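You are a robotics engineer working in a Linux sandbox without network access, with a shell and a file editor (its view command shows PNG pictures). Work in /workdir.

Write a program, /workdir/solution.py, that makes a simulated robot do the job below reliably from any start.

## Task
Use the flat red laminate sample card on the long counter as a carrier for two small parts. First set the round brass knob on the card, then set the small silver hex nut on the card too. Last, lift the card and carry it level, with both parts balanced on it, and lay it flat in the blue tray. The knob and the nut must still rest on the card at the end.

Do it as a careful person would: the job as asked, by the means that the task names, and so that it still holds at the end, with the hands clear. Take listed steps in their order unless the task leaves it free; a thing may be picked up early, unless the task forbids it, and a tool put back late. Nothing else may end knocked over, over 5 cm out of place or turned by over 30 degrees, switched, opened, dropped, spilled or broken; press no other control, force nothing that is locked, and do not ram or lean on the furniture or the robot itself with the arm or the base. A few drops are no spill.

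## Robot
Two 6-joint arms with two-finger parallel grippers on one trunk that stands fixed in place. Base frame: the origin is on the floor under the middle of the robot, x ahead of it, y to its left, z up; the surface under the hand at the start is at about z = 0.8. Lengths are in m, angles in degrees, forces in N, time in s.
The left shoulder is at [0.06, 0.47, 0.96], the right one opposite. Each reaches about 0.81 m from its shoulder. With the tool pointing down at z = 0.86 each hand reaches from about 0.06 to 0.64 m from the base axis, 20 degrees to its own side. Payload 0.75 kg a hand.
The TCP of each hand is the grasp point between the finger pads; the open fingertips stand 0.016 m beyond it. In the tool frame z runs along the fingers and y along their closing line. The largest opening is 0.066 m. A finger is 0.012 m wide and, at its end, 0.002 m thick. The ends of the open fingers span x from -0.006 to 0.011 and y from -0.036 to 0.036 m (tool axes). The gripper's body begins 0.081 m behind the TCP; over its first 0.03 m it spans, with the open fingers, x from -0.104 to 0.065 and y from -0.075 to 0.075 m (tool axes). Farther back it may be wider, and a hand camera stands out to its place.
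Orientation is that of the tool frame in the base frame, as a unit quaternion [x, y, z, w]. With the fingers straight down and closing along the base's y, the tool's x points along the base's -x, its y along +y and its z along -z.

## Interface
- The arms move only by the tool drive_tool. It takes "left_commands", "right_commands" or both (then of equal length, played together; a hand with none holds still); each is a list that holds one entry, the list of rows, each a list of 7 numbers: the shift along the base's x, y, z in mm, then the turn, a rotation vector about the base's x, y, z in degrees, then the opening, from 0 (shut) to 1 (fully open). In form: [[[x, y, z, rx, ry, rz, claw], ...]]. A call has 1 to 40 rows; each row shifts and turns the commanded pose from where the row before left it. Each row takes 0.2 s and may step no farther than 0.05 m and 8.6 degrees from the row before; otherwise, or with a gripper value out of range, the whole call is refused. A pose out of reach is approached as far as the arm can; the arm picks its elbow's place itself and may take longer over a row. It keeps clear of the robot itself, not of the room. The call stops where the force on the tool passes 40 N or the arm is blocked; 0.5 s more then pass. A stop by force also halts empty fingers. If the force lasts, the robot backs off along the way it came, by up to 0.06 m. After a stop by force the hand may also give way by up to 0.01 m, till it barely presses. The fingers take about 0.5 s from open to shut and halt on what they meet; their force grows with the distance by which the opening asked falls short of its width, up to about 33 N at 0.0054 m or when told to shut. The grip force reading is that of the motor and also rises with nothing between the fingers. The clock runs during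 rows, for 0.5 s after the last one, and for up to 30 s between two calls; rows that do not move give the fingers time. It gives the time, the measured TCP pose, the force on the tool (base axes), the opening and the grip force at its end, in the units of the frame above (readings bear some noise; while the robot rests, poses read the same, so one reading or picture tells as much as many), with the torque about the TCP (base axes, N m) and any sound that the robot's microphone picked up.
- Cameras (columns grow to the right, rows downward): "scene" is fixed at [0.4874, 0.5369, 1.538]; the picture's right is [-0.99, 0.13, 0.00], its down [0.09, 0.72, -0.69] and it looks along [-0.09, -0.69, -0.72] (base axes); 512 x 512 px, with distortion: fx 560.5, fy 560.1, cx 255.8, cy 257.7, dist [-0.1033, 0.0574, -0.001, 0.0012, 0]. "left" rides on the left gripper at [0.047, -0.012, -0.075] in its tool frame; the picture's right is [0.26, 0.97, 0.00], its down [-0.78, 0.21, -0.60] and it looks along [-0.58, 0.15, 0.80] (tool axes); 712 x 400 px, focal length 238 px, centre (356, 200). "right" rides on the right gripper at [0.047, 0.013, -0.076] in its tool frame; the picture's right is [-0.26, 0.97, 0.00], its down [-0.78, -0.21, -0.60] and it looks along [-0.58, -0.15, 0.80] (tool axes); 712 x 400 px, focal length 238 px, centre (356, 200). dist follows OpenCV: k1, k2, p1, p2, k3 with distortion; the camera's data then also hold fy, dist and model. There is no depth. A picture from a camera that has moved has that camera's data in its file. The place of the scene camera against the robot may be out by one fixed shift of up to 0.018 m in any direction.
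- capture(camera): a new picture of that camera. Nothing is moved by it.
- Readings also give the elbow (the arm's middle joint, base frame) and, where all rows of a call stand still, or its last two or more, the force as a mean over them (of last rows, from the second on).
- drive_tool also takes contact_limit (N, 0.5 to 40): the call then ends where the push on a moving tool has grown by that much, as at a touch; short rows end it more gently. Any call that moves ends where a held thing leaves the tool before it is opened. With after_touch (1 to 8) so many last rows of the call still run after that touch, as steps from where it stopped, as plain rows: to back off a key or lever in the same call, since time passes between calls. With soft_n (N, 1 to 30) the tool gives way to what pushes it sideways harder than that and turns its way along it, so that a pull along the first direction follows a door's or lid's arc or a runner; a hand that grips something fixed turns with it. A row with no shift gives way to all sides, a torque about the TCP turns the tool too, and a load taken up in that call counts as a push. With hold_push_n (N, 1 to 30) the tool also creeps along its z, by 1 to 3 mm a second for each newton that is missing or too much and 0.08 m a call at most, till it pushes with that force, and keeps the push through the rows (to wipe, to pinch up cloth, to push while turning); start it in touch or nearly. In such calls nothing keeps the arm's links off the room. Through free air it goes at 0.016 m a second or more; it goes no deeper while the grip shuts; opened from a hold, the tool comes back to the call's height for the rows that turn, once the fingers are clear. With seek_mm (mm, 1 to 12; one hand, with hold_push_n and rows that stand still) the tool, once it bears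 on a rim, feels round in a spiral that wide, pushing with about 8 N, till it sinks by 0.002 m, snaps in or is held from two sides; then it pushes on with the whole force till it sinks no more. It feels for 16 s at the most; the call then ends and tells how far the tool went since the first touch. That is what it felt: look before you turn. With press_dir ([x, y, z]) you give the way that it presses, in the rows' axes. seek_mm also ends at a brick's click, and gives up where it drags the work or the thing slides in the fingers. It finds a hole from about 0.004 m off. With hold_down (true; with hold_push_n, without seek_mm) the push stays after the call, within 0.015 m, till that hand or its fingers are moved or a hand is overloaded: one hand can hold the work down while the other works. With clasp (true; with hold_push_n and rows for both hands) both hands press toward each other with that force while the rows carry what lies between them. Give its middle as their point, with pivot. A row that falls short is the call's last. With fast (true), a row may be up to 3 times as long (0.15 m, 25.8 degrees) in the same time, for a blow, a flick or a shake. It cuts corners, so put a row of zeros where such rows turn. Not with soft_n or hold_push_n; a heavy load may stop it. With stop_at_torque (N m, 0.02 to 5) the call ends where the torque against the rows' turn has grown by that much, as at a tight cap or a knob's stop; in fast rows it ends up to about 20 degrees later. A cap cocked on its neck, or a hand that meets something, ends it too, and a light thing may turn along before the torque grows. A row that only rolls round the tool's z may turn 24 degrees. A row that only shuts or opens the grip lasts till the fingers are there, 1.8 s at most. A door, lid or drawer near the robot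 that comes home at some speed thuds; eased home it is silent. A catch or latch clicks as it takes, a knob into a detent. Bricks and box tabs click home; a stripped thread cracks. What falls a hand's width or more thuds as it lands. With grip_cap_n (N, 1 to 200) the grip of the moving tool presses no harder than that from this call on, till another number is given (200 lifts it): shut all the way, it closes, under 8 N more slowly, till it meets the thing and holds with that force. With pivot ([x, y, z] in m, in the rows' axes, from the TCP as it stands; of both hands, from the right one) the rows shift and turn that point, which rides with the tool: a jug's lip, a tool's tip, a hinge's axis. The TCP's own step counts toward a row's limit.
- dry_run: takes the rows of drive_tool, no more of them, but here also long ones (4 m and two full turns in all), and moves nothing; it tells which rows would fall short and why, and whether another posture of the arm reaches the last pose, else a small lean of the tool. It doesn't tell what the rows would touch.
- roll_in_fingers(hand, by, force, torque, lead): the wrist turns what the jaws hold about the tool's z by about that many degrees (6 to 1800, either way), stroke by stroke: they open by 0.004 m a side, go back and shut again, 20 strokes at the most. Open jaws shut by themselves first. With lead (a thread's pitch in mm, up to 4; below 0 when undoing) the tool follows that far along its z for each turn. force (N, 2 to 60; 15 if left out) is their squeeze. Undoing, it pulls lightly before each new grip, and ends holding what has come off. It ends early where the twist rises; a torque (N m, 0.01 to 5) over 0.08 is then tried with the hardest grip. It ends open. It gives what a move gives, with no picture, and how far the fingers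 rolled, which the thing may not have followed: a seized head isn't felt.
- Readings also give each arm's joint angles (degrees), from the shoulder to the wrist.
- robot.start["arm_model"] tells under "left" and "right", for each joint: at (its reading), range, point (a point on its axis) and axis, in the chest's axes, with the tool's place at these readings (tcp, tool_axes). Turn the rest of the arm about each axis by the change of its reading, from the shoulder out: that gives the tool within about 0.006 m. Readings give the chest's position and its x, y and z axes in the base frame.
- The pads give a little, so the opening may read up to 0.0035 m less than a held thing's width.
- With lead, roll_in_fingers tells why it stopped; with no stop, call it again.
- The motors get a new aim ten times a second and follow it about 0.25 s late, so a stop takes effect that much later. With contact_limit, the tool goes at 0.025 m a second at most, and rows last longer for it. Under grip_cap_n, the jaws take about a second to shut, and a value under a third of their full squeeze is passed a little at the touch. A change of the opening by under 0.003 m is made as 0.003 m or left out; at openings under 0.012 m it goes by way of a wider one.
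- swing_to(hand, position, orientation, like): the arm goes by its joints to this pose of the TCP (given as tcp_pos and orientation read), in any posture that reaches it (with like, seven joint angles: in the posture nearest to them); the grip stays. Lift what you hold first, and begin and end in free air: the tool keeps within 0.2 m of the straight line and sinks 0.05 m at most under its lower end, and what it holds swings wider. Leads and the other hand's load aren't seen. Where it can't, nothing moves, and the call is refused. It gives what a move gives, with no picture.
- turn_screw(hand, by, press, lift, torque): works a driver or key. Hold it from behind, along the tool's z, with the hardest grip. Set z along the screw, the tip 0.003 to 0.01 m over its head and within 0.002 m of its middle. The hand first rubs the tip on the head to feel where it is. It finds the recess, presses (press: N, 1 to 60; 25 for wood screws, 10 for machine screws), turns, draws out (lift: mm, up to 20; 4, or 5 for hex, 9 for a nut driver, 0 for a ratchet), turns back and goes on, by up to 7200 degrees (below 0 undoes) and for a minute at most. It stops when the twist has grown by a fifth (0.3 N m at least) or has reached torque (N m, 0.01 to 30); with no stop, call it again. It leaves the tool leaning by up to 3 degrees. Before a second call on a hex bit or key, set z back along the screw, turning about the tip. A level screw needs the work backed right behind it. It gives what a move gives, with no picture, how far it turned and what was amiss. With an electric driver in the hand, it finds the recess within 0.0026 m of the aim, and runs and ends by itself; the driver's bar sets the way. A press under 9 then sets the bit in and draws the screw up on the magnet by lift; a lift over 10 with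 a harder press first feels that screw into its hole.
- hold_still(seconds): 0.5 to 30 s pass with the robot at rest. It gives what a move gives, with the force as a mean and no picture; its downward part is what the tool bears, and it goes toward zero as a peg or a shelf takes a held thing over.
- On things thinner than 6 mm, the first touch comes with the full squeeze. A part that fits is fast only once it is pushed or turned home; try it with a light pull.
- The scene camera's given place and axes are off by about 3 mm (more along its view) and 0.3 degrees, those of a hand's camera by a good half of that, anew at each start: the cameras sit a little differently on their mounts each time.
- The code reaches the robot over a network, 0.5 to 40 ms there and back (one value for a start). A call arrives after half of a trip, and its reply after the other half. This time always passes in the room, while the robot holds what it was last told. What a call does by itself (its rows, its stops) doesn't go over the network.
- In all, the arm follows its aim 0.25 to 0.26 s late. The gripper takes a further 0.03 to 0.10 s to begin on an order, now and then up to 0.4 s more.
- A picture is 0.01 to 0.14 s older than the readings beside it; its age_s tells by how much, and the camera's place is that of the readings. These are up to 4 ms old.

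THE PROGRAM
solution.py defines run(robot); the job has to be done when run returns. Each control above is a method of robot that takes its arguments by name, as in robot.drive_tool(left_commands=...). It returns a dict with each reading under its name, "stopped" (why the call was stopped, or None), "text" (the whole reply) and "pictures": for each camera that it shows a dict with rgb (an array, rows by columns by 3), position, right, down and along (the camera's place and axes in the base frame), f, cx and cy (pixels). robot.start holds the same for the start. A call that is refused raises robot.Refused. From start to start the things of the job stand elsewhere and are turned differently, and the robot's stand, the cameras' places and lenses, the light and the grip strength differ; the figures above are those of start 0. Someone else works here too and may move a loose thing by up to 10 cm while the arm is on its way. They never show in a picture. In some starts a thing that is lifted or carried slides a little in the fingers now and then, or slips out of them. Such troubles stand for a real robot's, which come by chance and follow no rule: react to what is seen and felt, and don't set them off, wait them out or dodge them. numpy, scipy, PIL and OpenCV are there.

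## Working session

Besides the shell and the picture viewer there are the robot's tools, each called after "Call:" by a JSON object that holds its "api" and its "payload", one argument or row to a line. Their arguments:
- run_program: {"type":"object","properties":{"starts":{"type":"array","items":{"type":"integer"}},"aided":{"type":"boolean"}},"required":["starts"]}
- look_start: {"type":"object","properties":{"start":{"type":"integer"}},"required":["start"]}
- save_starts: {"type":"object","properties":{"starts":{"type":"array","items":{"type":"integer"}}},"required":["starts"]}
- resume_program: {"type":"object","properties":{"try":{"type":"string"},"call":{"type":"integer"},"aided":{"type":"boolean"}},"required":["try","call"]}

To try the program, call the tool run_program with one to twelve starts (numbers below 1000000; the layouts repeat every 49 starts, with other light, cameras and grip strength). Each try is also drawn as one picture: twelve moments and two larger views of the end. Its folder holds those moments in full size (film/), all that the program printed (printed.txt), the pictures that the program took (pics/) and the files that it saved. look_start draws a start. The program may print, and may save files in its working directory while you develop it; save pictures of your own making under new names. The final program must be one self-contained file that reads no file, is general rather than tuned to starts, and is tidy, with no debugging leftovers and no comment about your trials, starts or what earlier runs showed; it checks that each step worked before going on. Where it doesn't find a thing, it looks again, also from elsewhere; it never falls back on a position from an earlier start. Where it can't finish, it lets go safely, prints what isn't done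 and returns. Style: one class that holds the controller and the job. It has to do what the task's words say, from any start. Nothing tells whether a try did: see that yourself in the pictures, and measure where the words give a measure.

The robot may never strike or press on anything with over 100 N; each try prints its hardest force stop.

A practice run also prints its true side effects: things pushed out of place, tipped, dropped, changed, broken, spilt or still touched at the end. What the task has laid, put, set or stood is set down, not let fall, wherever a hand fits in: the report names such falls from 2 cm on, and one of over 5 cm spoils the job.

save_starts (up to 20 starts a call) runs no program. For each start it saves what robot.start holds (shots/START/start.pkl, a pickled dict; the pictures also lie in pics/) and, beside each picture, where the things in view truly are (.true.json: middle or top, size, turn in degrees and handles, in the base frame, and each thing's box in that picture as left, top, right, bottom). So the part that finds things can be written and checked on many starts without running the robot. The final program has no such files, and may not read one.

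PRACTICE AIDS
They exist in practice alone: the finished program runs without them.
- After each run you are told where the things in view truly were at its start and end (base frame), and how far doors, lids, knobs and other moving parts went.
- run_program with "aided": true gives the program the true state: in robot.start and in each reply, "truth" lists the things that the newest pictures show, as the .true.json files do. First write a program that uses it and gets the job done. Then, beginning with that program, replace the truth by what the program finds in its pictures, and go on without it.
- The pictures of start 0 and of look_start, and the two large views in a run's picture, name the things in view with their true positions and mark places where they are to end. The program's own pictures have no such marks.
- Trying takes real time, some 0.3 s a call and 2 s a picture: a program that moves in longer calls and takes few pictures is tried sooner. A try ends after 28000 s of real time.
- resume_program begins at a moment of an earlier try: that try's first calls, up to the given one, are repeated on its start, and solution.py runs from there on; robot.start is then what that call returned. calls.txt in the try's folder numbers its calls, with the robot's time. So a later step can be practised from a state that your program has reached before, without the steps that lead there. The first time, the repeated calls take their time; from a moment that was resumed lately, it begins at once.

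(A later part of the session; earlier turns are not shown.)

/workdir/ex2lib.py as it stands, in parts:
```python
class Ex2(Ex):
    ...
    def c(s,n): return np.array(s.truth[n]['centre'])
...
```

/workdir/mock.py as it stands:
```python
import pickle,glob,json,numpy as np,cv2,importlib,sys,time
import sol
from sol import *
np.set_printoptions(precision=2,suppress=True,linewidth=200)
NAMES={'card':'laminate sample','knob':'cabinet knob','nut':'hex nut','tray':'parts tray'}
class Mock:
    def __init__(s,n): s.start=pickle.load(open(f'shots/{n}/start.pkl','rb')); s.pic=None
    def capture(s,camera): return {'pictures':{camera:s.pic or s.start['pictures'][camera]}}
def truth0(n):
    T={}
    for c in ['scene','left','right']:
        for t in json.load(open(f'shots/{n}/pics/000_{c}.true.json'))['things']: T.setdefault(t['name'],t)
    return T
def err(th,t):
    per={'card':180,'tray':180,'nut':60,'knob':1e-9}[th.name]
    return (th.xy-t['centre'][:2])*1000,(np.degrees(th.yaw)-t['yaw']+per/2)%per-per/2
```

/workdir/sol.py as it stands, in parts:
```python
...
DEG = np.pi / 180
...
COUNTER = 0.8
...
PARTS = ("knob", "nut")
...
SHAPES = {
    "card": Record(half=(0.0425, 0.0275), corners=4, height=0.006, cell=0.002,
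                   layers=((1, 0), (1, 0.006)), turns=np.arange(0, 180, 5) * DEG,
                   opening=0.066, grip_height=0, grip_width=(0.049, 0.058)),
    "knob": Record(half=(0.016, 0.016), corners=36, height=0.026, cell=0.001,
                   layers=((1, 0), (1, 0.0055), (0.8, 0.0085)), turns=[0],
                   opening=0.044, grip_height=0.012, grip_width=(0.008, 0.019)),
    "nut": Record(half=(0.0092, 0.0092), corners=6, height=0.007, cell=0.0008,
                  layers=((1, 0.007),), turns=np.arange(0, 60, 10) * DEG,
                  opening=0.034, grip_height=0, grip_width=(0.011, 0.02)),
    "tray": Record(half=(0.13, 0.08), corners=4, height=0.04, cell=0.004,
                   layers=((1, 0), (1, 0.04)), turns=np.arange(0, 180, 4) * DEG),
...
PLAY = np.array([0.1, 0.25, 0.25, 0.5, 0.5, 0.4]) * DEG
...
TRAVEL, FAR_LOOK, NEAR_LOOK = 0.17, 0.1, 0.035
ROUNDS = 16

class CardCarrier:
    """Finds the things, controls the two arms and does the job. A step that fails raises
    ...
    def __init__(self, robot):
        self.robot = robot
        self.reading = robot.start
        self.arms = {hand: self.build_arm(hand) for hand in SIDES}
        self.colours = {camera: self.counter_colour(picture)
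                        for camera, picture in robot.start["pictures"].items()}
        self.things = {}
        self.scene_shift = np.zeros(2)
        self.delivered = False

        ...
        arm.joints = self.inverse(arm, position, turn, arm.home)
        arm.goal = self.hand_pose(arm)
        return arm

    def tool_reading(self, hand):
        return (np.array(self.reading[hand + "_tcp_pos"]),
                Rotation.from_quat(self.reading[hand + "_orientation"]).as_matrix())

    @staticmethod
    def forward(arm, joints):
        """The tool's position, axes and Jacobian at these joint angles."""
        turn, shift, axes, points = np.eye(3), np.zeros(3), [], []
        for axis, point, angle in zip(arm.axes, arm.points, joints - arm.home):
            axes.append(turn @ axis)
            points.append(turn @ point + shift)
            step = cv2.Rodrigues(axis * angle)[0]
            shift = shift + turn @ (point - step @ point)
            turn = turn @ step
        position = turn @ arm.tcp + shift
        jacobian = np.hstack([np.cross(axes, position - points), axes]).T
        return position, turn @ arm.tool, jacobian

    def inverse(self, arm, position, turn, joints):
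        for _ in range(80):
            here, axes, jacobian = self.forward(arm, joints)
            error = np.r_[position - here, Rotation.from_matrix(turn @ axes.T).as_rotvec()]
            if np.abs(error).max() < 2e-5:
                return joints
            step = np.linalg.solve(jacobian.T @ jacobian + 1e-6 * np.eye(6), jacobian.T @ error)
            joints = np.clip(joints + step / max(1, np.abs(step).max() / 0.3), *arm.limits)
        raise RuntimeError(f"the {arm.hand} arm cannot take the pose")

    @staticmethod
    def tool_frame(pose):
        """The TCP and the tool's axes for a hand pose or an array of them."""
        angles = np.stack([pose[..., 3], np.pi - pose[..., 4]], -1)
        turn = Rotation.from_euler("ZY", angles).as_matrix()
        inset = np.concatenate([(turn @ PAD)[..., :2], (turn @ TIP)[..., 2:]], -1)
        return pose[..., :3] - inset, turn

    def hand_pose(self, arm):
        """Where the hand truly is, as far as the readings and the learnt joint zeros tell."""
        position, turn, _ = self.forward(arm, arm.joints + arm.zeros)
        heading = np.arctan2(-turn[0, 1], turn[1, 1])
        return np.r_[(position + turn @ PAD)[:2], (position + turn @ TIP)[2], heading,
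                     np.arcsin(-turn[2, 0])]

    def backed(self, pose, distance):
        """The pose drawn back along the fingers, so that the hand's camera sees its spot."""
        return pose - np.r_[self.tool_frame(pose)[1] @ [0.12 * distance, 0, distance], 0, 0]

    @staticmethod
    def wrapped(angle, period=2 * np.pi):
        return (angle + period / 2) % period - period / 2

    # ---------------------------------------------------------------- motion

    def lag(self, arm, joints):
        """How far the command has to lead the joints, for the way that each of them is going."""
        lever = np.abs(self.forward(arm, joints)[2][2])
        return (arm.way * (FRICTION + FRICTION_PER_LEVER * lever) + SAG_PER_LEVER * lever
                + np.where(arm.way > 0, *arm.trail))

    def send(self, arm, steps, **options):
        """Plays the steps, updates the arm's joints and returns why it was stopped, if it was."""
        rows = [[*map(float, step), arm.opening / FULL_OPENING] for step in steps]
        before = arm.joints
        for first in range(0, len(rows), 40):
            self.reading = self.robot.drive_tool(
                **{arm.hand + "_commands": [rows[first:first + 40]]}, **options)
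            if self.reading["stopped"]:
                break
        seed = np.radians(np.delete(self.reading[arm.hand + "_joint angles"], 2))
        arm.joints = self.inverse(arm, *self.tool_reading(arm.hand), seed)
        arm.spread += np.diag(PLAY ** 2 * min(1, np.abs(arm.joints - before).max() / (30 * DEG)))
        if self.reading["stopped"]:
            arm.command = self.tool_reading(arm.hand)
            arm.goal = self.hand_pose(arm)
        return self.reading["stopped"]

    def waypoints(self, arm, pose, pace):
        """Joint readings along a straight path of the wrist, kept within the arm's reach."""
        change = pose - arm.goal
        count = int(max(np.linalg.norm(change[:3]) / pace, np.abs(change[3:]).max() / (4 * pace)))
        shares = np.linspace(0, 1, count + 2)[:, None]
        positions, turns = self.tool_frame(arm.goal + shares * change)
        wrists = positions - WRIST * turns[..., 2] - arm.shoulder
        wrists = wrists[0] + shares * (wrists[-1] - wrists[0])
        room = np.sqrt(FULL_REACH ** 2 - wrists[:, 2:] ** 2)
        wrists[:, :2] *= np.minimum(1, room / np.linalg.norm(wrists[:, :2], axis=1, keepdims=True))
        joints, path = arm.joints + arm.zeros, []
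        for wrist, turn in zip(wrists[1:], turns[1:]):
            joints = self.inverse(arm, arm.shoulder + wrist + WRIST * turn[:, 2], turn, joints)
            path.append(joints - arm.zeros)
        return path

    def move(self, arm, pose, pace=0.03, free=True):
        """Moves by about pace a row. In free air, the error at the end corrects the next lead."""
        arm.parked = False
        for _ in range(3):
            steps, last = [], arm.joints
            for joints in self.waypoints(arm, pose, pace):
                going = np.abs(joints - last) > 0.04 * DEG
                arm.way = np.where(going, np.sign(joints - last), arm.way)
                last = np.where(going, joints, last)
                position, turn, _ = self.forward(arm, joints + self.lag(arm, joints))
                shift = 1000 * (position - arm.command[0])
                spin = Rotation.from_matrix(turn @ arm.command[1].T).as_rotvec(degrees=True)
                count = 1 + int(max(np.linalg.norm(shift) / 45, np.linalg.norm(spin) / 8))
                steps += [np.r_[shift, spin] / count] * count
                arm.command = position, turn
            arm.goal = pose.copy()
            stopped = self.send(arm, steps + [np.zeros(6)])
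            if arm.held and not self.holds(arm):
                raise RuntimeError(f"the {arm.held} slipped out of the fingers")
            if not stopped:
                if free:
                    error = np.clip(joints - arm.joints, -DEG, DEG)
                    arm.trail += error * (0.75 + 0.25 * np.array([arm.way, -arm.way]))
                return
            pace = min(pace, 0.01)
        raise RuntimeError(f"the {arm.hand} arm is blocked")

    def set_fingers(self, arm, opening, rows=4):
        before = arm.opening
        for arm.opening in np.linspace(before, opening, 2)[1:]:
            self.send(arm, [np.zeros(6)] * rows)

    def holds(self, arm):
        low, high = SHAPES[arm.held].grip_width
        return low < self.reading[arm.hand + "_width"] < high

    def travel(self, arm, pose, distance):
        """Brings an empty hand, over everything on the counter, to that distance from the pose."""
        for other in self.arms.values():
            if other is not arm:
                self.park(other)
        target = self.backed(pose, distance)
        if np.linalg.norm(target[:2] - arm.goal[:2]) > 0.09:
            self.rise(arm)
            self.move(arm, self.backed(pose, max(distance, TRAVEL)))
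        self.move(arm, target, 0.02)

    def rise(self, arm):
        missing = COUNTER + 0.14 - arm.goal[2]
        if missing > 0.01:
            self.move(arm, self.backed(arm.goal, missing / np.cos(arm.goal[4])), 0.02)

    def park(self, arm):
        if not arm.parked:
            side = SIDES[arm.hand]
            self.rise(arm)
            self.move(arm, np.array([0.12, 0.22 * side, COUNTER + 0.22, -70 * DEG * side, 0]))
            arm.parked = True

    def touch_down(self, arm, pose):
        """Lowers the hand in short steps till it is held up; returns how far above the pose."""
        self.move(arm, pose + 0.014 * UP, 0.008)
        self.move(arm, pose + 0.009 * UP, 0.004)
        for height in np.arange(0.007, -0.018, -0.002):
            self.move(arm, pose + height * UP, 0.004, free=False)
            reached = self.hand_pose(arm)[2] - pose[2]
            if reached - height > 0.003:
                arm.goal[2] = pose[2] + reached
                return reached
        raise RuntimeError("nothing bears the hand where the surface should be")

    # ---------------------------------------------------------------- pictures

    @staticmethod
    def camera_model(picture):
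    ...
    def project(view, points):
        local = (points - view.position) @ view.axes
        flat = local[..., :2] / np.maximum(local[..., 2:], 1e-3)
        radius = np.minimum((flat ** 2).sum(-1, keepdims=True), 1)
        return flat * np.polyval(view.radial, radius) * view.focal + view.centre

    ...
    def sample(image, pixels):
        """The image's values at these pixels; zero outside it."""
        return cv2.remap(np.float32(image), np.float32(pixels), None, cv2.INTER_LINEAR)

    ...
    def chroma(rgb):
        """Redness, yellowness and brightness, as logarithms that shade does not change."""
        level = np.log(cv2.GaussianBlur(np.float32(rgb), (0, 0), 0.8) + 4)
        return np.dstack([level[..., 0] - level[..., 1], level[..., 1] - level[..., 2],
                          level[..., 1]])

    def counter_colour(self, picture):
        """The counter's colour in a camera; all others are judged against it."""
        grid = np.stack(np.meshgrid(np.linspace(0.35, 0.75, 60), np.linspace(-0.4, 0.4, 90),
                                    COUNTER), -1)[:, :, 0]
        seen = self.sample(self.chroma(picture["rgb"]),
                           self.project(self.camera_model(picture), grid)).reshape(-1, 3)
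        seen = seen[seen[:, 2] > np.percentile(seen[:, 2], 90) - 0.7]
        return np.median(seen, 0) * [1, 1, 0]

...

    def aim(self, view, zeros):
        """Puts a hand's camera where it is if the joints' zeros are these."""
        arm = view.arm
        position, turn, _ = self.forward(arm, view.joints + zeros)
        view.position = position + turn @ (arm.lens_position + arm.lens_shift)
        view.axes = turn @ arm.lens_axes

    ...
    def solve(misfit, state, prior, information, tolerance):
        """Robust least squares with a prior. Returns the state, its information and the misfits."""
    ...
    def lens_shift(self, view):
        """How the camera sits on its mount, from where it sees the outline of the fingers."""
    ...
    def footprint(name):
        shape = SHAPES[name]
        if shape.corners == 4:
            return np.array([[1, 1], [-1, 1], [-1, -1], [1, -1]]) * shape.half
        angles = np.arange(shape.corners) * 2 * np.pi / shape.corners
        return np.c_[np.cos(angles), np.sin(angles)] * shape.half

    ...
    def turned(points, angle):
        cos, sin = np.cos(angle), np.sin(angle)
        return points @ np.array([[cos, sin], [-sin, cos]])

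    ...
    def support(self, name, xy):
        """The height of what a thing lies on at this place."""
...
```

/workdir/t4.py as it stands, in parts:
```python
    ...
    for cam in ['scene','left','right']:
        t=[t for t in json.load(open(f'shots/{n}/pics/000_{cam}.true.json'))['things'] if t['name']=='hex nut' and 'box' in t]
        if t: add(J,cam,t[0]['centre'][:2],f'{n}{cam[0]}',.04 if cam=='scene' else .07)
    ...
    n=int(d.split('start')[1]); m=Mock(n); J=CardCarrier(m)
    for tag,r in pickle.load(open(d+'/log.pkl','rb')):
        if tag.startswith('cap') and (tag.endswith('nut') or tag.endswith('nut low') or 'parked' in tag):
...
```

```bash
cd /workdir; python3 - <<'E'
s=open('sol.py').read()
a=s.index("    def counter_colour(self, picture):"); b=s.index("    def aim(self, view, zeros):")
s=s[:a]+'''    @staticmethod
    def plane(xs, ys, height):
        return np.stack(np.meshgrid(xs, ys, height), -1)[:, :, 0]

    def counter_colour(self, picture):
        """The commonest warm colour where the counter is; all others are judged against it."""
        grid = self.plane(np.linspace(0.35, 0.75, 40), np.linspace(-0.4, 0.4, 60), COUNTER)
        seen = self.sample(self.chroma(picture["rgb"]),
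                           self.project(self.camera_model(picture), grid)).reshape(-1, 3)
        seen = seen[(seen[:, 2] > 3.9) & (np.abs(seen[:, 0] - seen[:, 1]) < 0.3), :2]
        seen = seen[seen.sum(1) > np.percentile(seen.sum(1), 90) - 0.15]
        return np.r_[np.median(seen, 0), 0]

    def look(self, camera):
        picture = self.robot.capture(camera=camera)["pictures"][camera]
        view = self.camera_model(picture)
        view.rgb, view.arm = np.float32(picture["rgb"]), self.arms.get(camera)
        red, yellow, view.level = np.moveaxis(self.chroma(view.rgb) - self.colours[camera], -1, 0)
        view.warmth = red + yellow
        view.masks = {
            "counter": (view.warmth > -0.2) & (np.abs(red - yellow) < 0.15) & (view.level > 3.7),
            "card": (red > 0.3) & (yellow < 0.3),
            "knob": (yellow > 0.3) & (yellow - red > 0.2),
            "tray": view.warmth < -0.5}
        if view.arm:
            arm = view.arm
            turn = view.axes @ arm.lens_axes.T
            view.joints = self.inverse(arm, view.position - turn @ arm.lens_position, turn,
                                       arm.joints)
            if arm.lens_shift is None:
                arm.lens_shift = self.lens_shift(view)
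            self.aim(view, arm.zeros)
        else:
            view.position[:2] += self.scene_shift
        return view

'''+s[b:]
a=s.index("    @staticmethod\n    def evidence(view, name):")
s=s[:a]+'''    @staticmethod
    def evidence(view, name):
        """1 where the picture shows the thing's colour, -1 where it shows a surface under it."""
        under = {"tray": [], "card": ["tray"]}.get(name, ["tray", "card"]) + ["counter"]
        bare = np.any([view.masks[surface] for surface in under], 0)
        return np.where(view.masks.get(name, False), 1.0, -1.0 * bare)

    def outline(self, thing, place):
        """Points of the thing's visible body when it lies at place, which is x, y and yaw."""
        flat = self.turned(self.footprint(thing.name), place[2])
        return np.vstack([np.c_[place[:2] + scale * flat, np.full(len(flat), thing.base + height)]
                          for scale, height in SHAPES[thing.name].layers])

    def silhouette_scores(self, view, guess, grid):
        """For each yaw, how well the thing's colour fills its silhouette and ends around it."""
        shape = SHAPES[guess.name]
        evidence = self.sample(self.evidence(view, guess.name), self.project(view, grid))
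        margin = 0.4 * min(shape.half) / shape.cell
        for yaw in shape.turns:
            rays = self.outline(guess, np.r_[guess.xy, yaw]) - view.position
            shadow = view.position + rays * (grid[0, 0, 2] - view.position[2]) / rays[:, 2:]
            corners = (shadow[:, :2] - guess.xy) / shape.cell
            size = int(np.abs(corners).max() + margin + 2)
            outside = np.ones((2 * size + 1, 2 * size + 1), np.uint8)
            cv2.fillConvexPoly(outside, cv2.convexHull(np.int32(16 * (corners + size))), 0, shift=4)
            gap = cv2.distanceTransform(outside, cv2.DIST_L2, 3)
            inside, band = gap == 0, (gap > 0.2 * margin) & (gap < margin)
            kernel = inside / inside.sum() - band / band.sum()
            yield yaw, cv2.filter2D(evidence, -1, kernel, borderType=cv2.BORDER_CONSTANT)

    def ring_scores(self, view, grid):
        """How much each place looks like a dark hole in an even, grey ring on a bare surface."""
        layers = np.dstack([view.level, view.warmth, -self.evidence(view, "nut")])
        top = cv2.GaussianBlur(self.sample(layers, self.project(view, grid)), (0, 0), 0.7)
        compass = self.turned(np.array([1, 0]), np.arange(8) * np.pi / 4).T / SHAPES["nut"].cell
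        ring, band = (np.array([np.roll(top, np.int32(np.round(radius * way)), (0, 1))
                                for way in compass.T]) for radius in (0.0062, 0.014))
        level, warmth, _ = np.moveaxis(ring.mean(0), -1, 0)
        around = np.median(band[..., :2], 0)
        score = (np.minimum((ring[..., 0].min(0) - top[..., 0]) / 0.7, 1)
                 + np.minimum(np.abs(around[..., 1] - warmth) / 0.24, 0.5) + band[..., 2].mean(0)
                 - 3 * np.maximum(ring[..., 0].std(0) - 0.1, 0)
                 - 2 * np.maximum(around[..., 0] - level - 0.7, 0)
                 - 2 * np.maximum(np.abs(warmth + 0.2) - 0.25, 0))
        yield 0, cv2.GaussianBlur(score, (0, 0), 0.5) - 1.3

    def hexagon_yaw(self, view, nut):
        """Where the nut's corners point, from how its colour ends around its top."""
        angles = np.arange(72) * 5 * DEG
        spokes = np.linspace(0.006, 0.011, 11)[:, None, None] * np.c_[np.cos(angles), np.sin(angles)]
        points = np.dstack([nut.xy + spokes, np.full((11, 72), nut.base + SHAPES["nut"].height)])
        colours = self.sample(view.rgb, self.project(view, points))
        unlike = np.linalg.norm(colours - np.median(colours[0], 0), axis=-1)
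        reach = -(unlike / (unlike[-3:].mean(0) + 5)).clip(0, 1).sum(0)
        return np.angle(reach @ np.exp(6j * angles)) / 6

    def search(self, view, name, centre, radius, pull):
        """The best match for the thing in a top view; pull favours places near the centre."""
        shape = SHAPES[name]
        thing = Record(name=name, xy=centre, base=self.support(name, centre) if pull else COUNTER,
                       score=-np.inf)
        ticks = np.arange(-radius, radius, shape.cell)
        grid = self.plane(centre[0] + ticks, centre[1] + ticks,
                          thing.base + np.mean(shape.layers, 0)[1])
        bias = (-pull * np.minimum(np.linalg.norm(grid[..., :2] - centre, axis=-1), 0.1)
                - 2 * (np.abs(grid[..., 0] - 0.53) > 0.29))
        for yaw, score in (self.ring_scores(view, grid) if name == "nut"
                           else self.silhouette_scores(view, Record(**vars(thing)), grid)):
            peak = np.unravel_index((score + bias).argmax(), score.shape)
            if score[peak] + bias[peak] > thing.score:
                thing.xy, thing.yaw, thing.score = grid[peak][:2], yaw, score[peak] + bias[peak]
        thing.base = self.support(name, thing.xy)
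        return thing

    def edges(self, view, thing, place, reach):
        """Looks for the thing's edge across its expected silhouette. Returns, for each edge
        found, the mix of outline points that it belongs to, its pixel and its normal."""
        pixels = self.project(view, self.outline(thing, place))
        hull = cv2.convexHull(np.float32(pixels), returnPoints=False).ravel()
        sides = pixels[np.roll(hull, -1)] - pixels[hull]
        lengths = np.linalg.norm(sides, axis=1)
        along = np.interp(np.linspace(0, lengths.sum(), EDGE_SAMPLES, endpoint=False),
                          np.r_[0, np.cumsum(lengths)], np.arange(len(hull) + 1))
        side, share, unit = along.astype(int), along[:, None] % 1, np.eye(len(pixels))
        mix = unit[hull[side]] * (1 - share) + unit[np.roll(hull, -1)[side]] * share
        normals = (sides[:, ::-1] * [1, -1] / lengths[:, None])[side]
        steps = np.linspace(-reach, reach, 25)
        lines = (mix @ pixels)[:, None] + steps[:, None] * normals[:, None]
        colour = self.sample(view.rgb, lines)
        if thing.name != "nut":
            colour /= colour.sum(-1, keepdims=True) + 12
        inner, outer = colour[:, :3].mean(1), colour[:, -3:].mean(1)
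        contrast = np.linalg.norm(inner - outer, axis=1) + 1e-6
        if thing.name == "nut":
            valid = 2 * np.linalg.norm(inner - np.median(inner, 0), axis=1) + 8 < contrast
        else:
            kind = self.sample(self.evidence(view, thing.name), lines)
            valid = (kind[:, :3].mean(1) > 0.6) & (kind[:, -3:].mean(1) < -0.6)
        cover = np.einsum("psc,pc->ps", colour - outer[:, None], inner - outer) / contrast[:, None] ** 2
        offsets = (cover.clip(-0.2, 1.2) - 0.5).sum(1) * (steps[1] - steps[0])
        return mix[valid], (mix @ pixels + offsets[:, None] * normals)[valid], normals[valid]

    def refine(self, view, thing):
        """Fits the thing's silhouette and returns whether it fits. A hand's camera sees from it
        how high and how level it truly is, so that arm's joint zeros are fitted along."""
        arm = view.arm
        if thing.name == "nut":
            thing.yaw = self.hexagon_yaw(view, thing)
        prior = np.r_[thing.xy, thing.yaw, 0, arm.zeros if arm else []]
        information = np.diag(1 / np.array([0.03, 0.03, 0.3, 0.35]) ** 2)
        if arm:
            information = block_diag(information, np.linalg.inv(arm.spread))
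        size = min(SHAPES[thing.name].half) * view.focal[0] / np.linalg.norm(
            view.position - np.r_[thing.xy, thing.base])
        state, thing.cover = prior, 0
        for share in (0.25, 0.2, 0.1, 0, 0):
            reach = max(share * size, min(4, 0.25 * size), 2)
            mix, found, normals = self.edges(view, thing, state[:3], reach)
            if len(mix) < 12:
                break

            def misfit(trial):
                if arm:
                    self.aim(view, trial[4:])
                expected = mix @ self.project(view, self.outline(thing, trial[:3]))
                return ((expected - found) * normals).sum(1) + trial[3]

            tolerance = max(SHAPES[thing.name].tolerance, share * size / 2)
            state, total, errors = self.solve(misfit, state, prior, information, tolerance)
            thing.cover = np.sum(np.abs(errors) < tolerance) / EDGE_SAMPLES
        change = state - prior
        thing.surprise = change[4:] @ information[4:, 4:] @ change[4:]
        fits = thing.cover > 0.2
        if fits:
            thing.xy, thing.yaw = state[:2], state[2]
            if arm:
                arm.zeros, arm.spread = state[4:], np.linalg.inv(total)[4:, 4:]
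        if arm:
            self.aim(view, arm.zeros)
        return fits

    def find(self, view, name):
        """Looks for the thing in a view, near its known place or else anywhere, and notes it."""
        known = self.things.get(name)
        if known:
            thing = self.search(view, name, known.xy, 0.14 + 1.5 * SHAPES[name].half[0], 1)
        else:
            thing = self.search(view, name, np.array([0.5, -0.1]), 0.52, 0)
        thing.cover = thing.surprise = 0
        if thing.score < 0.6 or (view.arm or name not in PARTS) and not self.refine(view, thing):
            return None
        self.things[name] = thing
        return thing
'''
s=s.replace('''        cos, sin = np.cos(angle), np.sin(angle)
        return points @ np.array([[cos, sin], [-sin, cos]])''','''        x, y, cos, sin = points[..., 0], points[..., 1], np.cos(angle), np.sin(angle)
        return np.stack([cos * x - sin * y, sin * x + cos * y], -1)''')
s=s.replace('''np.arange(8) * np.pi / 4).T / SHAPES["nut"].cell''','''np.arange(8) * np.pi / 4) / SHAPES["nut"].cell''').replace("for way in compass.T]","for way in compass]")
s=s.replace('height=0.006, cell=0.002,','height=0.006, cell=0.002, tolerance=0.7,').replace('height=0.026, cell=0.001,','height=0.026, cell=0.0015, tolerance=1.5,').replace('height=0.007, cell=0.0008,','height=0.007, cell=0.0012, tolerance=0.9,').replace('height=0.04, cell=0.004,','height=0.04, cell=0.004, tolerance=1.5,')
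s=s.replace('ROUNDS = 16','EDGE_SAMPLES = 120\nROUNDS = 16')
open('sol.py','w').write(s)
E
cat > t1.py <<'E'
from mock import *
for d in sorted(glob.glob('runs/00[56]_*')):
    n=int(d.split('start')[1]); m=Mock(n); J=CardCarrier(m); seen=set()
    print(d,{k:v[:2].round(2).tolist() for k,v in J.colours.items()})
    for tag,r in pickle.load(open(d+'/log.pkl','rb')):
        if not tag.startswith('cap') or (tag in seen and 'card' not in tag): continue
        seen.add(tag)
        cam=tag.split()[1]; m.pic=r['pictures'][cam]; J.reading=r['_state']
        if cam!='scene':
            J.arms[cam].joints=np.radians(np.delete(r['_state'][cam+'_joint angles'],2)); J.arms[cam].spread+=np.diag(PLAY**2)*.5
        v=J.look(cam)
        names=[k for k in NAMES if k in tag or NAMES[k] in tag]
        if cam=='scene': names=['tray','card','knob','nut']; J.things={}
        o=''
        for k in names:
            t0=time.time(); th=J.find(v,k)
            if th is None or NAMES[k] not in r['_truth']: o+=f' {k} NONE'; continue
            e=err(th,r['_truth'][NAMES[k]])
            o+=f' | {k} {e[0].round(0)} {e[1]:.1f} s{th.score:.2f} c{th.cover:.2f} x{th.surprise:.1f} {time.time()-t0:.1f}s'
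        if cam!='scene': o+=f' z {np.degrees(J.arms[cam].zeros).round(1)}'
        if o and names and (cam=='scene' or 'NONE' in o or sys.argv[1] in d): print('  ',tag[4:],o)
E
python3 t1.py 005_start1 2>&1 | cut -c1-230
```

```text
runs/005_start1 {'scene': [0.18000000715255737, 0.23000000417232513], 'right': [0.07000000029802322, 0.1599999964237213], 'left': [0.1599999964237213, 0.23000000417232513]}
   scene parked  | tray [ 4. -4.] -0.0 s1.93 c0.99 x0.0 0.1s | card [5. 0.] 0.2 s1.65 c0.76 x0.0 0.4s | knob [ 5. -1.] -0.0 s1.67 c0.00 x0.0 0.1s | nut [6. 0.] 20.0 s1.06 c0.00 x0.0 0.4s
   left card  | card [ -6. -17.] -0.8 s1.52 c0.82 x3.5 0.1s z [-0.2 -0.6 -0.3  4.8 -0.6  0.8]
   left card  | card [ -7. -19.] -0.5 s1.66 c0.80 x1.8 0.1s z [-0.3 -0.5 -0.4  5.7 -0.8  0.4]
   left card  | card [ -8. -17.] -0.7 s1.77 c0.82 x0.1 0.1s z [-0.3 -0.5 -0.3  5.8 -0.7  0.2]
   left card  | card [ -9. -16.] -0.6 s1.74 c0.82 x0.3 0.1s z [-0.3 -0.5 -0.4  6.  -0.4  0.1]
   left card  | card [ -6. -18.] -1.0 s1.72 c0.83 x0.6 0.1s z [-0.3 -0.6 -0.4  5.8 -0.4 -0.2]
   left card  | card [-10. -16.] -1.2 s1.59 c0.68 x0.8 0.1s z [-0.4 -0.5 -0.4  6.1 -0.4 -0.2]
   left card  | card [ -6. -17.] -1.0 s1.71 c0.83 x0.8 0.1s z [-0.3 -0.5 -0.5  5.7 -0.6 -0.3]
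   left cabinet knob  | knob [ -2. -13.] -0.0 s1.68 c0.82 x0.0 0.1s z [-0.3 -0.5 -0.5  5.7 -0.6 -0.3]
   left cabinet knob touch  | knob [ -0. -20.] 0.0 s0.69 c0.37 x0.4 0.1s z [-0.4 -0.6 -0.6  5.9 -0.7 -0.5]
   left hex nut  | nut [ -3. -22.] 29.2 s1.18 c1.00 x0.1 0.1s z [-0.4 -0.5 -0.6  5.9 -0.7 -0.5]
   left hex nut touch  | nut [ -5. -21.] 29.4 s1.20 c1.00 x0.7 0.1s z [-0.4 -0.2 -0.6  6.  -0.7 -0.6]
   right card  | card [-10.  14.] 2.0 s1.31 c0.54 x0.4 0.1s z [-0.1 -0.   0.   1.4  1.1 -0.1]
   right card  | card [-13.  14.] 1.4 s1.37 c0.60 x0.7 0.1s z [-0.2 -0.1 -0.   2.2  1.8 -0.1]
   right card  | card [-9. 10.] 1.9 s1.63 c0.92 x2.2 0.1s z [ 0.  -0.1 -0.   0.8  2.  -0.1]
   right card  | card [-9.  8.] 0.8 s1.72 c0.90 x1.3 0.1s z [ 0.  -0.1 -0.1  1.   2.5  0.8]
   right card  | card [-10.   5.] -0.0 s1.77 c0.91 x0.8 0.1s z [ 0.1 -0.  -0.1  1.   2.9  1.5]
   right card  | card [-12.   8.] -0.2 s1.54 c0.78 x0.5 0.1s z [ 0.1 -0.1 -0.1  1.2  3.   1.5]
   right card  | card [-10.   9.] 0.3 s1.74 c0.91 x0.8 0.1s z [ 0.   0.1 -0.1  1.5  2.6  1.3]
   right cabinet knob  | knob [-12.  11.] 0.0 s1.47 c0.71 x0.5 0.1s z [ 0.  -0.1 -0.1  1.5  2.5  1.4]
   right cabinet knob touch  | knob [-10.  10.] 0.0 s1.51 c0.76 x0.2 0.1s z [ 0.   0.  -0.1  1.4  2.3  1.3]
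runs/005_start10 {'scene': [0.1599999964237213, 0.23999999463558197], 'right': [0.1599999964237213, 0.23999999463558197], 'left': [0.20999999344348907, 0.25999999046325684]}
   scene parked  | tray [-5.  1.] 0.3 s1.92 c0.99 x0.0 0.1s card NONE | knob [-1. -4.] 0.0 s1.19 c0.00 x0.0 0.1s | nut [-3. -0.] 16.0 s0.61 c0.00 x0.0 0.4s
   left card  | card [-3. -5.] 0.6 s1.74 c0.82 x0.6 0.4s z [ 0.   0.3  0.2 -1.1  1.4 -0.2]
   left card  | card [-1. -4.] 0.8 s1.76 c0.86 x0.0 0.1s z [ 0.   0.3  0.2 -1.1  1.3 -0.2]
   left card  | card [-2. -3.] 0.5 s1.69 c0.82 x2.1 0.1s z [ 0.1  0.   0.2 -1.7  1.7  0.1]
   left card  | card [-2. -2.] 0.3 s1.76 c0.80 x0.1 0.1s z [ 0.1 -0.   0.2 -1.7  1.9 -0. ]
   left card  | card [-3. -3.] 0.3 s1.79 c0.81 x0.6 0.1s z [ 0.1  0.1  0.3 -1.8  1.7  0.2]
   left card  | card [-2. -2.] 0.6 s1.71 c0.86 x0.7 0.1s z [ 0.1 -0.1  0.3 -1.5  1.8  0.1]
   left card  | card [-4. -2.] 0.5 s1.75 c0.73 x0.1 0.1s z [ 0.  -0.1  0.3 -1.3  1.9  0.1]
   left cabinet knob  | knob [-3. -1.] 0.0 s1.74 c1.00 x0.1 0.1s z [ 0.  -0.1  0.3 -1.3  2.   0.1]
   left cabinet knob touch  | knob [-5.  1.] 0.0 s1.59 c0.72 x0.8 0.1s z [ 0.   0.1  0.3 -1.4  2.   0.1]
   left hex nut  | nut [-3.  2.] -29.5 s1.20 c1.00 x0.0 0.1s z [ 0.   0.1  0.3 -1.4  2.   0.1]
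   left hex nut touch  | nut [-3.  3.] -28.9 s1.19 c0.99 x0.4 0.1s z [ 0.1 -0.1  0.3 -1.5  2.3  0.2]
   right card  | card [-9.  6.] -0.1 s1.50 c0.59 x1.7 0.1s z [-0.1 -0.4 -0.2  2.8  1.9 -0.2]
   right card  | card [-11.   2.] -0.7 s1.72 c0.83 x0.3 0.1s z [-0.1 -0.5 -0.2  3.   2.4  0.3]
   right card  | card [-12.   3.] -1.0 s1.73 c0.87 x0.2 0.1s z [-0.1 -0.5 -0.3  3.3  2.6  0.4]
   right card  | card [-11.   7.] -0.9 s1.65 c0.82 x0.7 0.1s z [-0.2 -0.5 -0.3  3.6  2.1  0.4]
   right card  | card [-11.   6.] -1.1 s1.61 c0.71 x0.3 0.1s z [-0.2 -0.5 -0.3  3.9  2.2  0.2]
   right card  | card [-13.   7.] -1.2 s1.72 c0.92 x0.0 0.1s z [-0.2 -0.5 -0.4  4.1  2.2  0.2]
   right card  | card [-10.   4.] -0.9 s1.68 c0.81 x0.7 0.1s z [-0.2 -0.6 -0.4  3.8  2.6 -0.2]
   right cabinet knob  | knob [-14.   5.] 0.0 s1.69 c0.89 x0.0 0.1s z [-0.2 -0.6 -0.3  3.8  2.6 -0.1]
   right cabinet knob touch  | knob [-12.   6.] -0.0 s1.49 c0.68 x0.9 0.1s z [-0.2 -0.3 -0.4  3.7  2.6 -0.1]
   right hex nut  | nut [-14.   9.] 29.3 s1.19 c1.00 x0.0 0.1s z [-0.2 -0.3 -0.4  3.7  2.7 -0. ]
   right hex nut touch  | nut [-12.   9.] 30.0 s1.19 c1.00 x0.1 0.1s z [-0.2 -0.2 -0.4  3.5  2.6 -0.2]
runs/005_start22 {'scene': [0.09000000357627869, 0.20000000298023224], 'right': [0.14000000059604645, 0.23000000417232513], 'left': [0.11999999731779099, 0.2199999988079071]}
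   scene parked  | tray [  0. -14.] 0.6 s1.88 c0.99 x0.0 0.1s | card [-2. -7.] -0.2 s1.68 c0.83 x0.0 0.4s | knob [-2. -9.] -0.0 s1.71 c0.00 x0.0 0.1s | nut [ 1. -7.] 25.0 s1.13 c0.00 x0.0 0.4s
runs/005_start4 {'scene': [0.23000000417232513, 0.27000001072883606], 'right': [0.30000001192092896, 0.3100000023841858], 'left': [0.18000000715255737, 0.25999999046325684]}
   scene parked  | tray [0. 3.] 0.7 s1.90 c0.81 x0.0 0.1s | card [-4.  4.] -0.2 s1.51 c0.67 x0.0 0.3s | knob [-5.  8.] 0.0 s1.38 c0.00 x0.0 0.1s | nut [-2.  6.] 12.0 s0.63 c0.00 x0.0 0.4s
runs/006_start12 {'scene': [0.15000000596046448, 0.18000000715255737], 'right': [0.1599999964237213, 0.2199999988079071], 'left': [0.15000000596046448, 0.20999999344348907]}
   scene parked  | tray [ -3. -11.] 0.4 s1.86 c0.90 x0.0 0.1s | card [-4. -8.] 0.4 s1.62 c0.73 x0.0 0.4s | knob [-2. -9.] 0.0 s1.65 c0.00 x0.0 0.1s | nut [-1. -9.] -21.0 s0.97 c0.00 x0.0 0.4s
runs/006_start13 {'scene': [0.1599999964237213, 0.25999999046325684], 'right': [0.09000000357627869, 0.18000000715255737], 'left': [0.15000000596046448, 0.20000000298023224]}
   scene parked  | tray [-0.  2.] -0.5 s1.87 c0.64 x0.0 0.1s | card [-3.  4.] -0.5 s1.65 c0.76 x0.0 0.3s | knob [-3.  5.] 0.0 s1.35 c0.00 x0.0 0.1s | nut [-2.  4.] 11.0 s0.70 c0.00 x0.0 0.3s
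runs/006_start19 {'scene': [0.10999999940395355, 0.18000000715255737], 'right': [0.10999999940395355, 0.17000000178813934], 'left': [0.10999999940395355, 0.17000000178813934]}
   scene parked  | tray [-5. -3.] -0.0 s1.79 c0.86 x0.0 0.2s | card [-5. -2.] -0.8 s1.18 c0.55 x0.0 0.4s | knob [-4. -4.] 0.0 s1.50 c0.00 x0.0 0.1s nut NONE
   left cabinet knob claw  knob NONE z [-0.  -0.3 -0.2  0.4  0.1  0. ]
   left cabinet knob low  knob NONE z [-0.  -0.3 -0.2  0.4  0.1  0. ]
runs/006_start2 {'scene': [0.1599999964237213, 0.20999999344348907], 'right': [0.18000000715255737, 0.23000000417232513], 'left': [0.14000000059604645, 0.2199999988079071]}
   scene parked  | tray [  9. -20.] -0.2 s1.62 c0.72 x0.0 0.1s | card [  8. -13.] 0.5 s1.68 c0.81 x0.0 0.4s | knob [  5. -17.] 0.0 s1.59 c0.00 x0.0 0.1s | nut [ 10. -17.] -11.0 s1.17 c0.00 x0.0 0.3s
runs/006_start25 {'scene': [0.17000000178813934, 0.18000000715255737], 'right': [0.18000000715255737, 0.25], 'left': [0.15000000596046448, 0.17000000178813934]}
   scene parked  | tray [ 17. -38.] 0.1 s1.79 c0.96 x0.0 0.1s | card [ 15. -23.] -1.0 s1.63 c0.72 x0.0 0.4s | knob [ 18. -22.] -0.0 s1.28 c0.00 x0.0 0.1s nut NONE
runs/006_start28 {'scene': [0.11999999731779099, 0.1899999976158142], 'right': [0.12999999523162842, 0.20000000298023224], 'left': [0.14000000059604645, 0.2199999988079071]}
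   scene parked  | tray [-0.  1.] -0.4 s1.86 c0.93 x0.0 0.1s | card [-1.  5.] -0.3 s1.69 c0.74 x0.0 0.3s | knob [-1.  7.] 0.0 s1.57 c0.00 x0.0 0.1s nut NONE
   left hex nut claw  nut NONE z [-0.   0.3  0.2  0.6  0.1 -0. ]
   left hex nut low  nut NONE z [-0.   0.3  0.2  0.6  0.1 -0. ]
runs/006_start3 {'scene': [0.17000000178813934, 0.2800000011920929], 'right': [0.20000000298023224, 0.28999999165534973], 'left': [0.17000000178813934, 0.28999999165534973]}
   scene parked  | tray [  1. -26.] -0.1 s1.86 c1.00 x0.0 0.1s | card [  1. -19.] -0.6 s1.63 c0.74 x0.0 0.3s | knob [ -1. -19.] -0.0 s1.49 c0.00 x0.0 0.1s | nut [  2. -18.] 20.0 s0.68 c0.00 x0.0 0.3s
runs/006_start35 {'scene': [0.10000000149011612, 0.15000000596046448], 'right': [0.10999999940395355, 0.1599999964237213], 'left': [0.10999999940395355, 0.18000000715255737]}
   scene parked  | tray [-1.  2.] -0.4 s1.94 c0.97 x0.0 0.1s | card [-1.  3.] 0.1 s1.63 c0.75 x0.0 0.3s | knob [-1.  1.] -0.0 s1.55 c0.00 x0.0 0.1s | nut [-1.  2.] -14.0 s0.96 c0.00 x0.0 0.4s
runs/006_start42 {'scene': [0.20999999344348907, 0.25999999046325684], 'right': [0.23999999463558197, 0.25999999046325684], 'left': [0.1899999976158142, 0.23999999463558197]}
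   scene parked  | tray [ 6. 10.] 0.3 s1.79 c0.74 x0.0 0.1s | card [ 5. 16.] -1.1 s1.61 c0.66 x0.0 0.3s | knob [ 5. 24.] 0.0 s1.45 c0.00 x0.0 0.1s | nut [ 8. 18.] -6.0 s0.96 c0.00 x0.0 0.3s
runs/006_start44 {'scene': [0.14000000059604645, 0.20000000298023224], 'right': [0.15000000596046448, 0.2199999988079071], 'left': [0.15000000596046448, 0.25]}
   scene parked  | tray [ 1. -7.] 0.3 s1.62 c0.72 x0.0 0.1s card NONE | knob [-1. -7.] -0.0 s1.10 c0.00 x0.0 0.1s | nut [ 2. -5.] 26.0 s1.18 c0.00 x0.0 0.4s
runs/006_start6 {'scene': [0.14000000059604645, 0.1599999964237213], 'right': [0.17000000178813934, 0.20000000298023224], 'left': [0.10999999940395355, 0.1599999964237213]}
   scene parked  | tray [  4. -14.] -0.2 s1.91 c0.99 x0.0 0.2s | card [ 4. -9.] -1.2 s1.66 c0.80 x0.0 0.3s | knob [  4. -13.] -0.0 s1.44 c0.00 x0.0 0.1s | nut [  6. -11.] 21.0 s0.84 c0.00 x0.0 0.3s
runs/006_start9 {'scene': [0.20000000298023224, 0.27000001072883606], 'right': [0.25999999046325684, 0.30000001192092896], 'left': [0.20999999344348907, 0.2800000011920929]}
   scene parked  | tray [5. 1.] 0.1 s1.90 c0.82 x0.0 0.1s | card [5. 4.] 0.7 s1.61 c0.72 x0.0 0.3s | knob [5. 7.] -0.0 s1.56 c0.00 x0.0 0.1s | nut [6. 5.] 14.0 s0.78 c0.00 x0.0 0.4s
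```

```bash
cd /workdir; cat > t6.py <<'E'
from mock import *
# colour of card / knob / tray / disc in every start picture
rows=[];ims=[]
for n in range(49):
    m=Mock(n); J=CardCarrier(m)
    for cam in ['scene','left','right']:
        p=m.start['pictures'][cam]; C=J.chroma(p['rgb'])-J.colours[cam]
        for t in json.load(open(f'shots/{n}/pics/000_{cam}.true.json'))['things']:
            if t['name']=='laminate sample' and 'box' in t:
                b=np.clip(t['box'],0,999); c=C[b[1]:b[3],b[0]:b[2]].reshape(-1,3)
                if len(c)<200: continue
                h=c[:,0]-c[:,1]; top=np.percentile(h,95); k=c[h>top*.7]
                rows.append((np.median(k[:,0]-k[:,1]),n,cam,np.median(k,0),len(k),b))
rows.sort(key=lambda r:r[0])
for r in rows[:24]:
    print('%.2f'%r[0],*r[1:5]); b=r[5]; p=Mock(r[1]).start['pictures'][r[2]]['rgb']
    im=cv2.resize(cv2.getRectSubPix(p,(120,120),((b[0]+b[2])/2,(b[1]+b[3])/2))[...,::-1],None,fx=1.6,fy=1.6); cv2.putText(im,f'{r[1]}{r[2][0]}',(2,14),0,.5,(0,255,255),1); ims.append(im)
print(np.percentile([r[0] for r in rows],[25,50,75,100]))
cv2.imwrite('m.png',np.vstack([np.hstack(ims[i:i+8]) for i in (0,8,16)]))
E
python3 t6.py
```

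```text
0.24 44 scene [ 0.07 -0.17  5.22] 1012
0.24 33 left [ 0.14 -0.09  4.23] 120
0.48 24 scene [ 0.4  -0.08  4.32] 763
0.53 23 right [ 0.47 -0.05  4.12] 283
0.53 9 scene [ 0.44 -0.08  4.06] 517
0.54 40 left [ 0.47 -0.06  4.  ] 191
0.54 21 scene [ 0.5  -0.04  4.13] 883
0.54 42 scene [ 0.5  -0.05  4.08] 790
0.55 29 right [ 0.49 -0.06  4.03] 256
0.55 24 left [ 0.51 -0.05  4.04] 95
0.56 39 scene [ 0.46 -0.1   4.22] 466
0.56 4 scene [ 0.53 -0.03  4.11] 472
0.56 35 left [ 0.51 -0.06  4.02] 154
0.56 47 scene [ 0.51 -0.05  4.4 ] 666
0.56 12 scene [ 0.47 -0.09  4.38] 795
0.57 15 scene [ 0.5  -0.07  4.15] 685
0.57 8 scene [ 0.5  -0.07  4.22] 1225
0.57 37 left [ 0.54 -0.02  4.32] 145
0.57 18 right [ 0.54 -0.03  4.41] 1090
0.57 14 scene [ 0.51 -0.06  4.16] 838
0.57 32 scene [ 0.52 -0.05  4.15] 731
0.57 35 right [ 0.53 -0.04  4.01] 738
0.57 29 left [ 0.55 -0.02  3.86] 630
0.57 33 right [ 0.52 -0.05  4.27] 484
[0.58 0.61 0.63 0.67]
```

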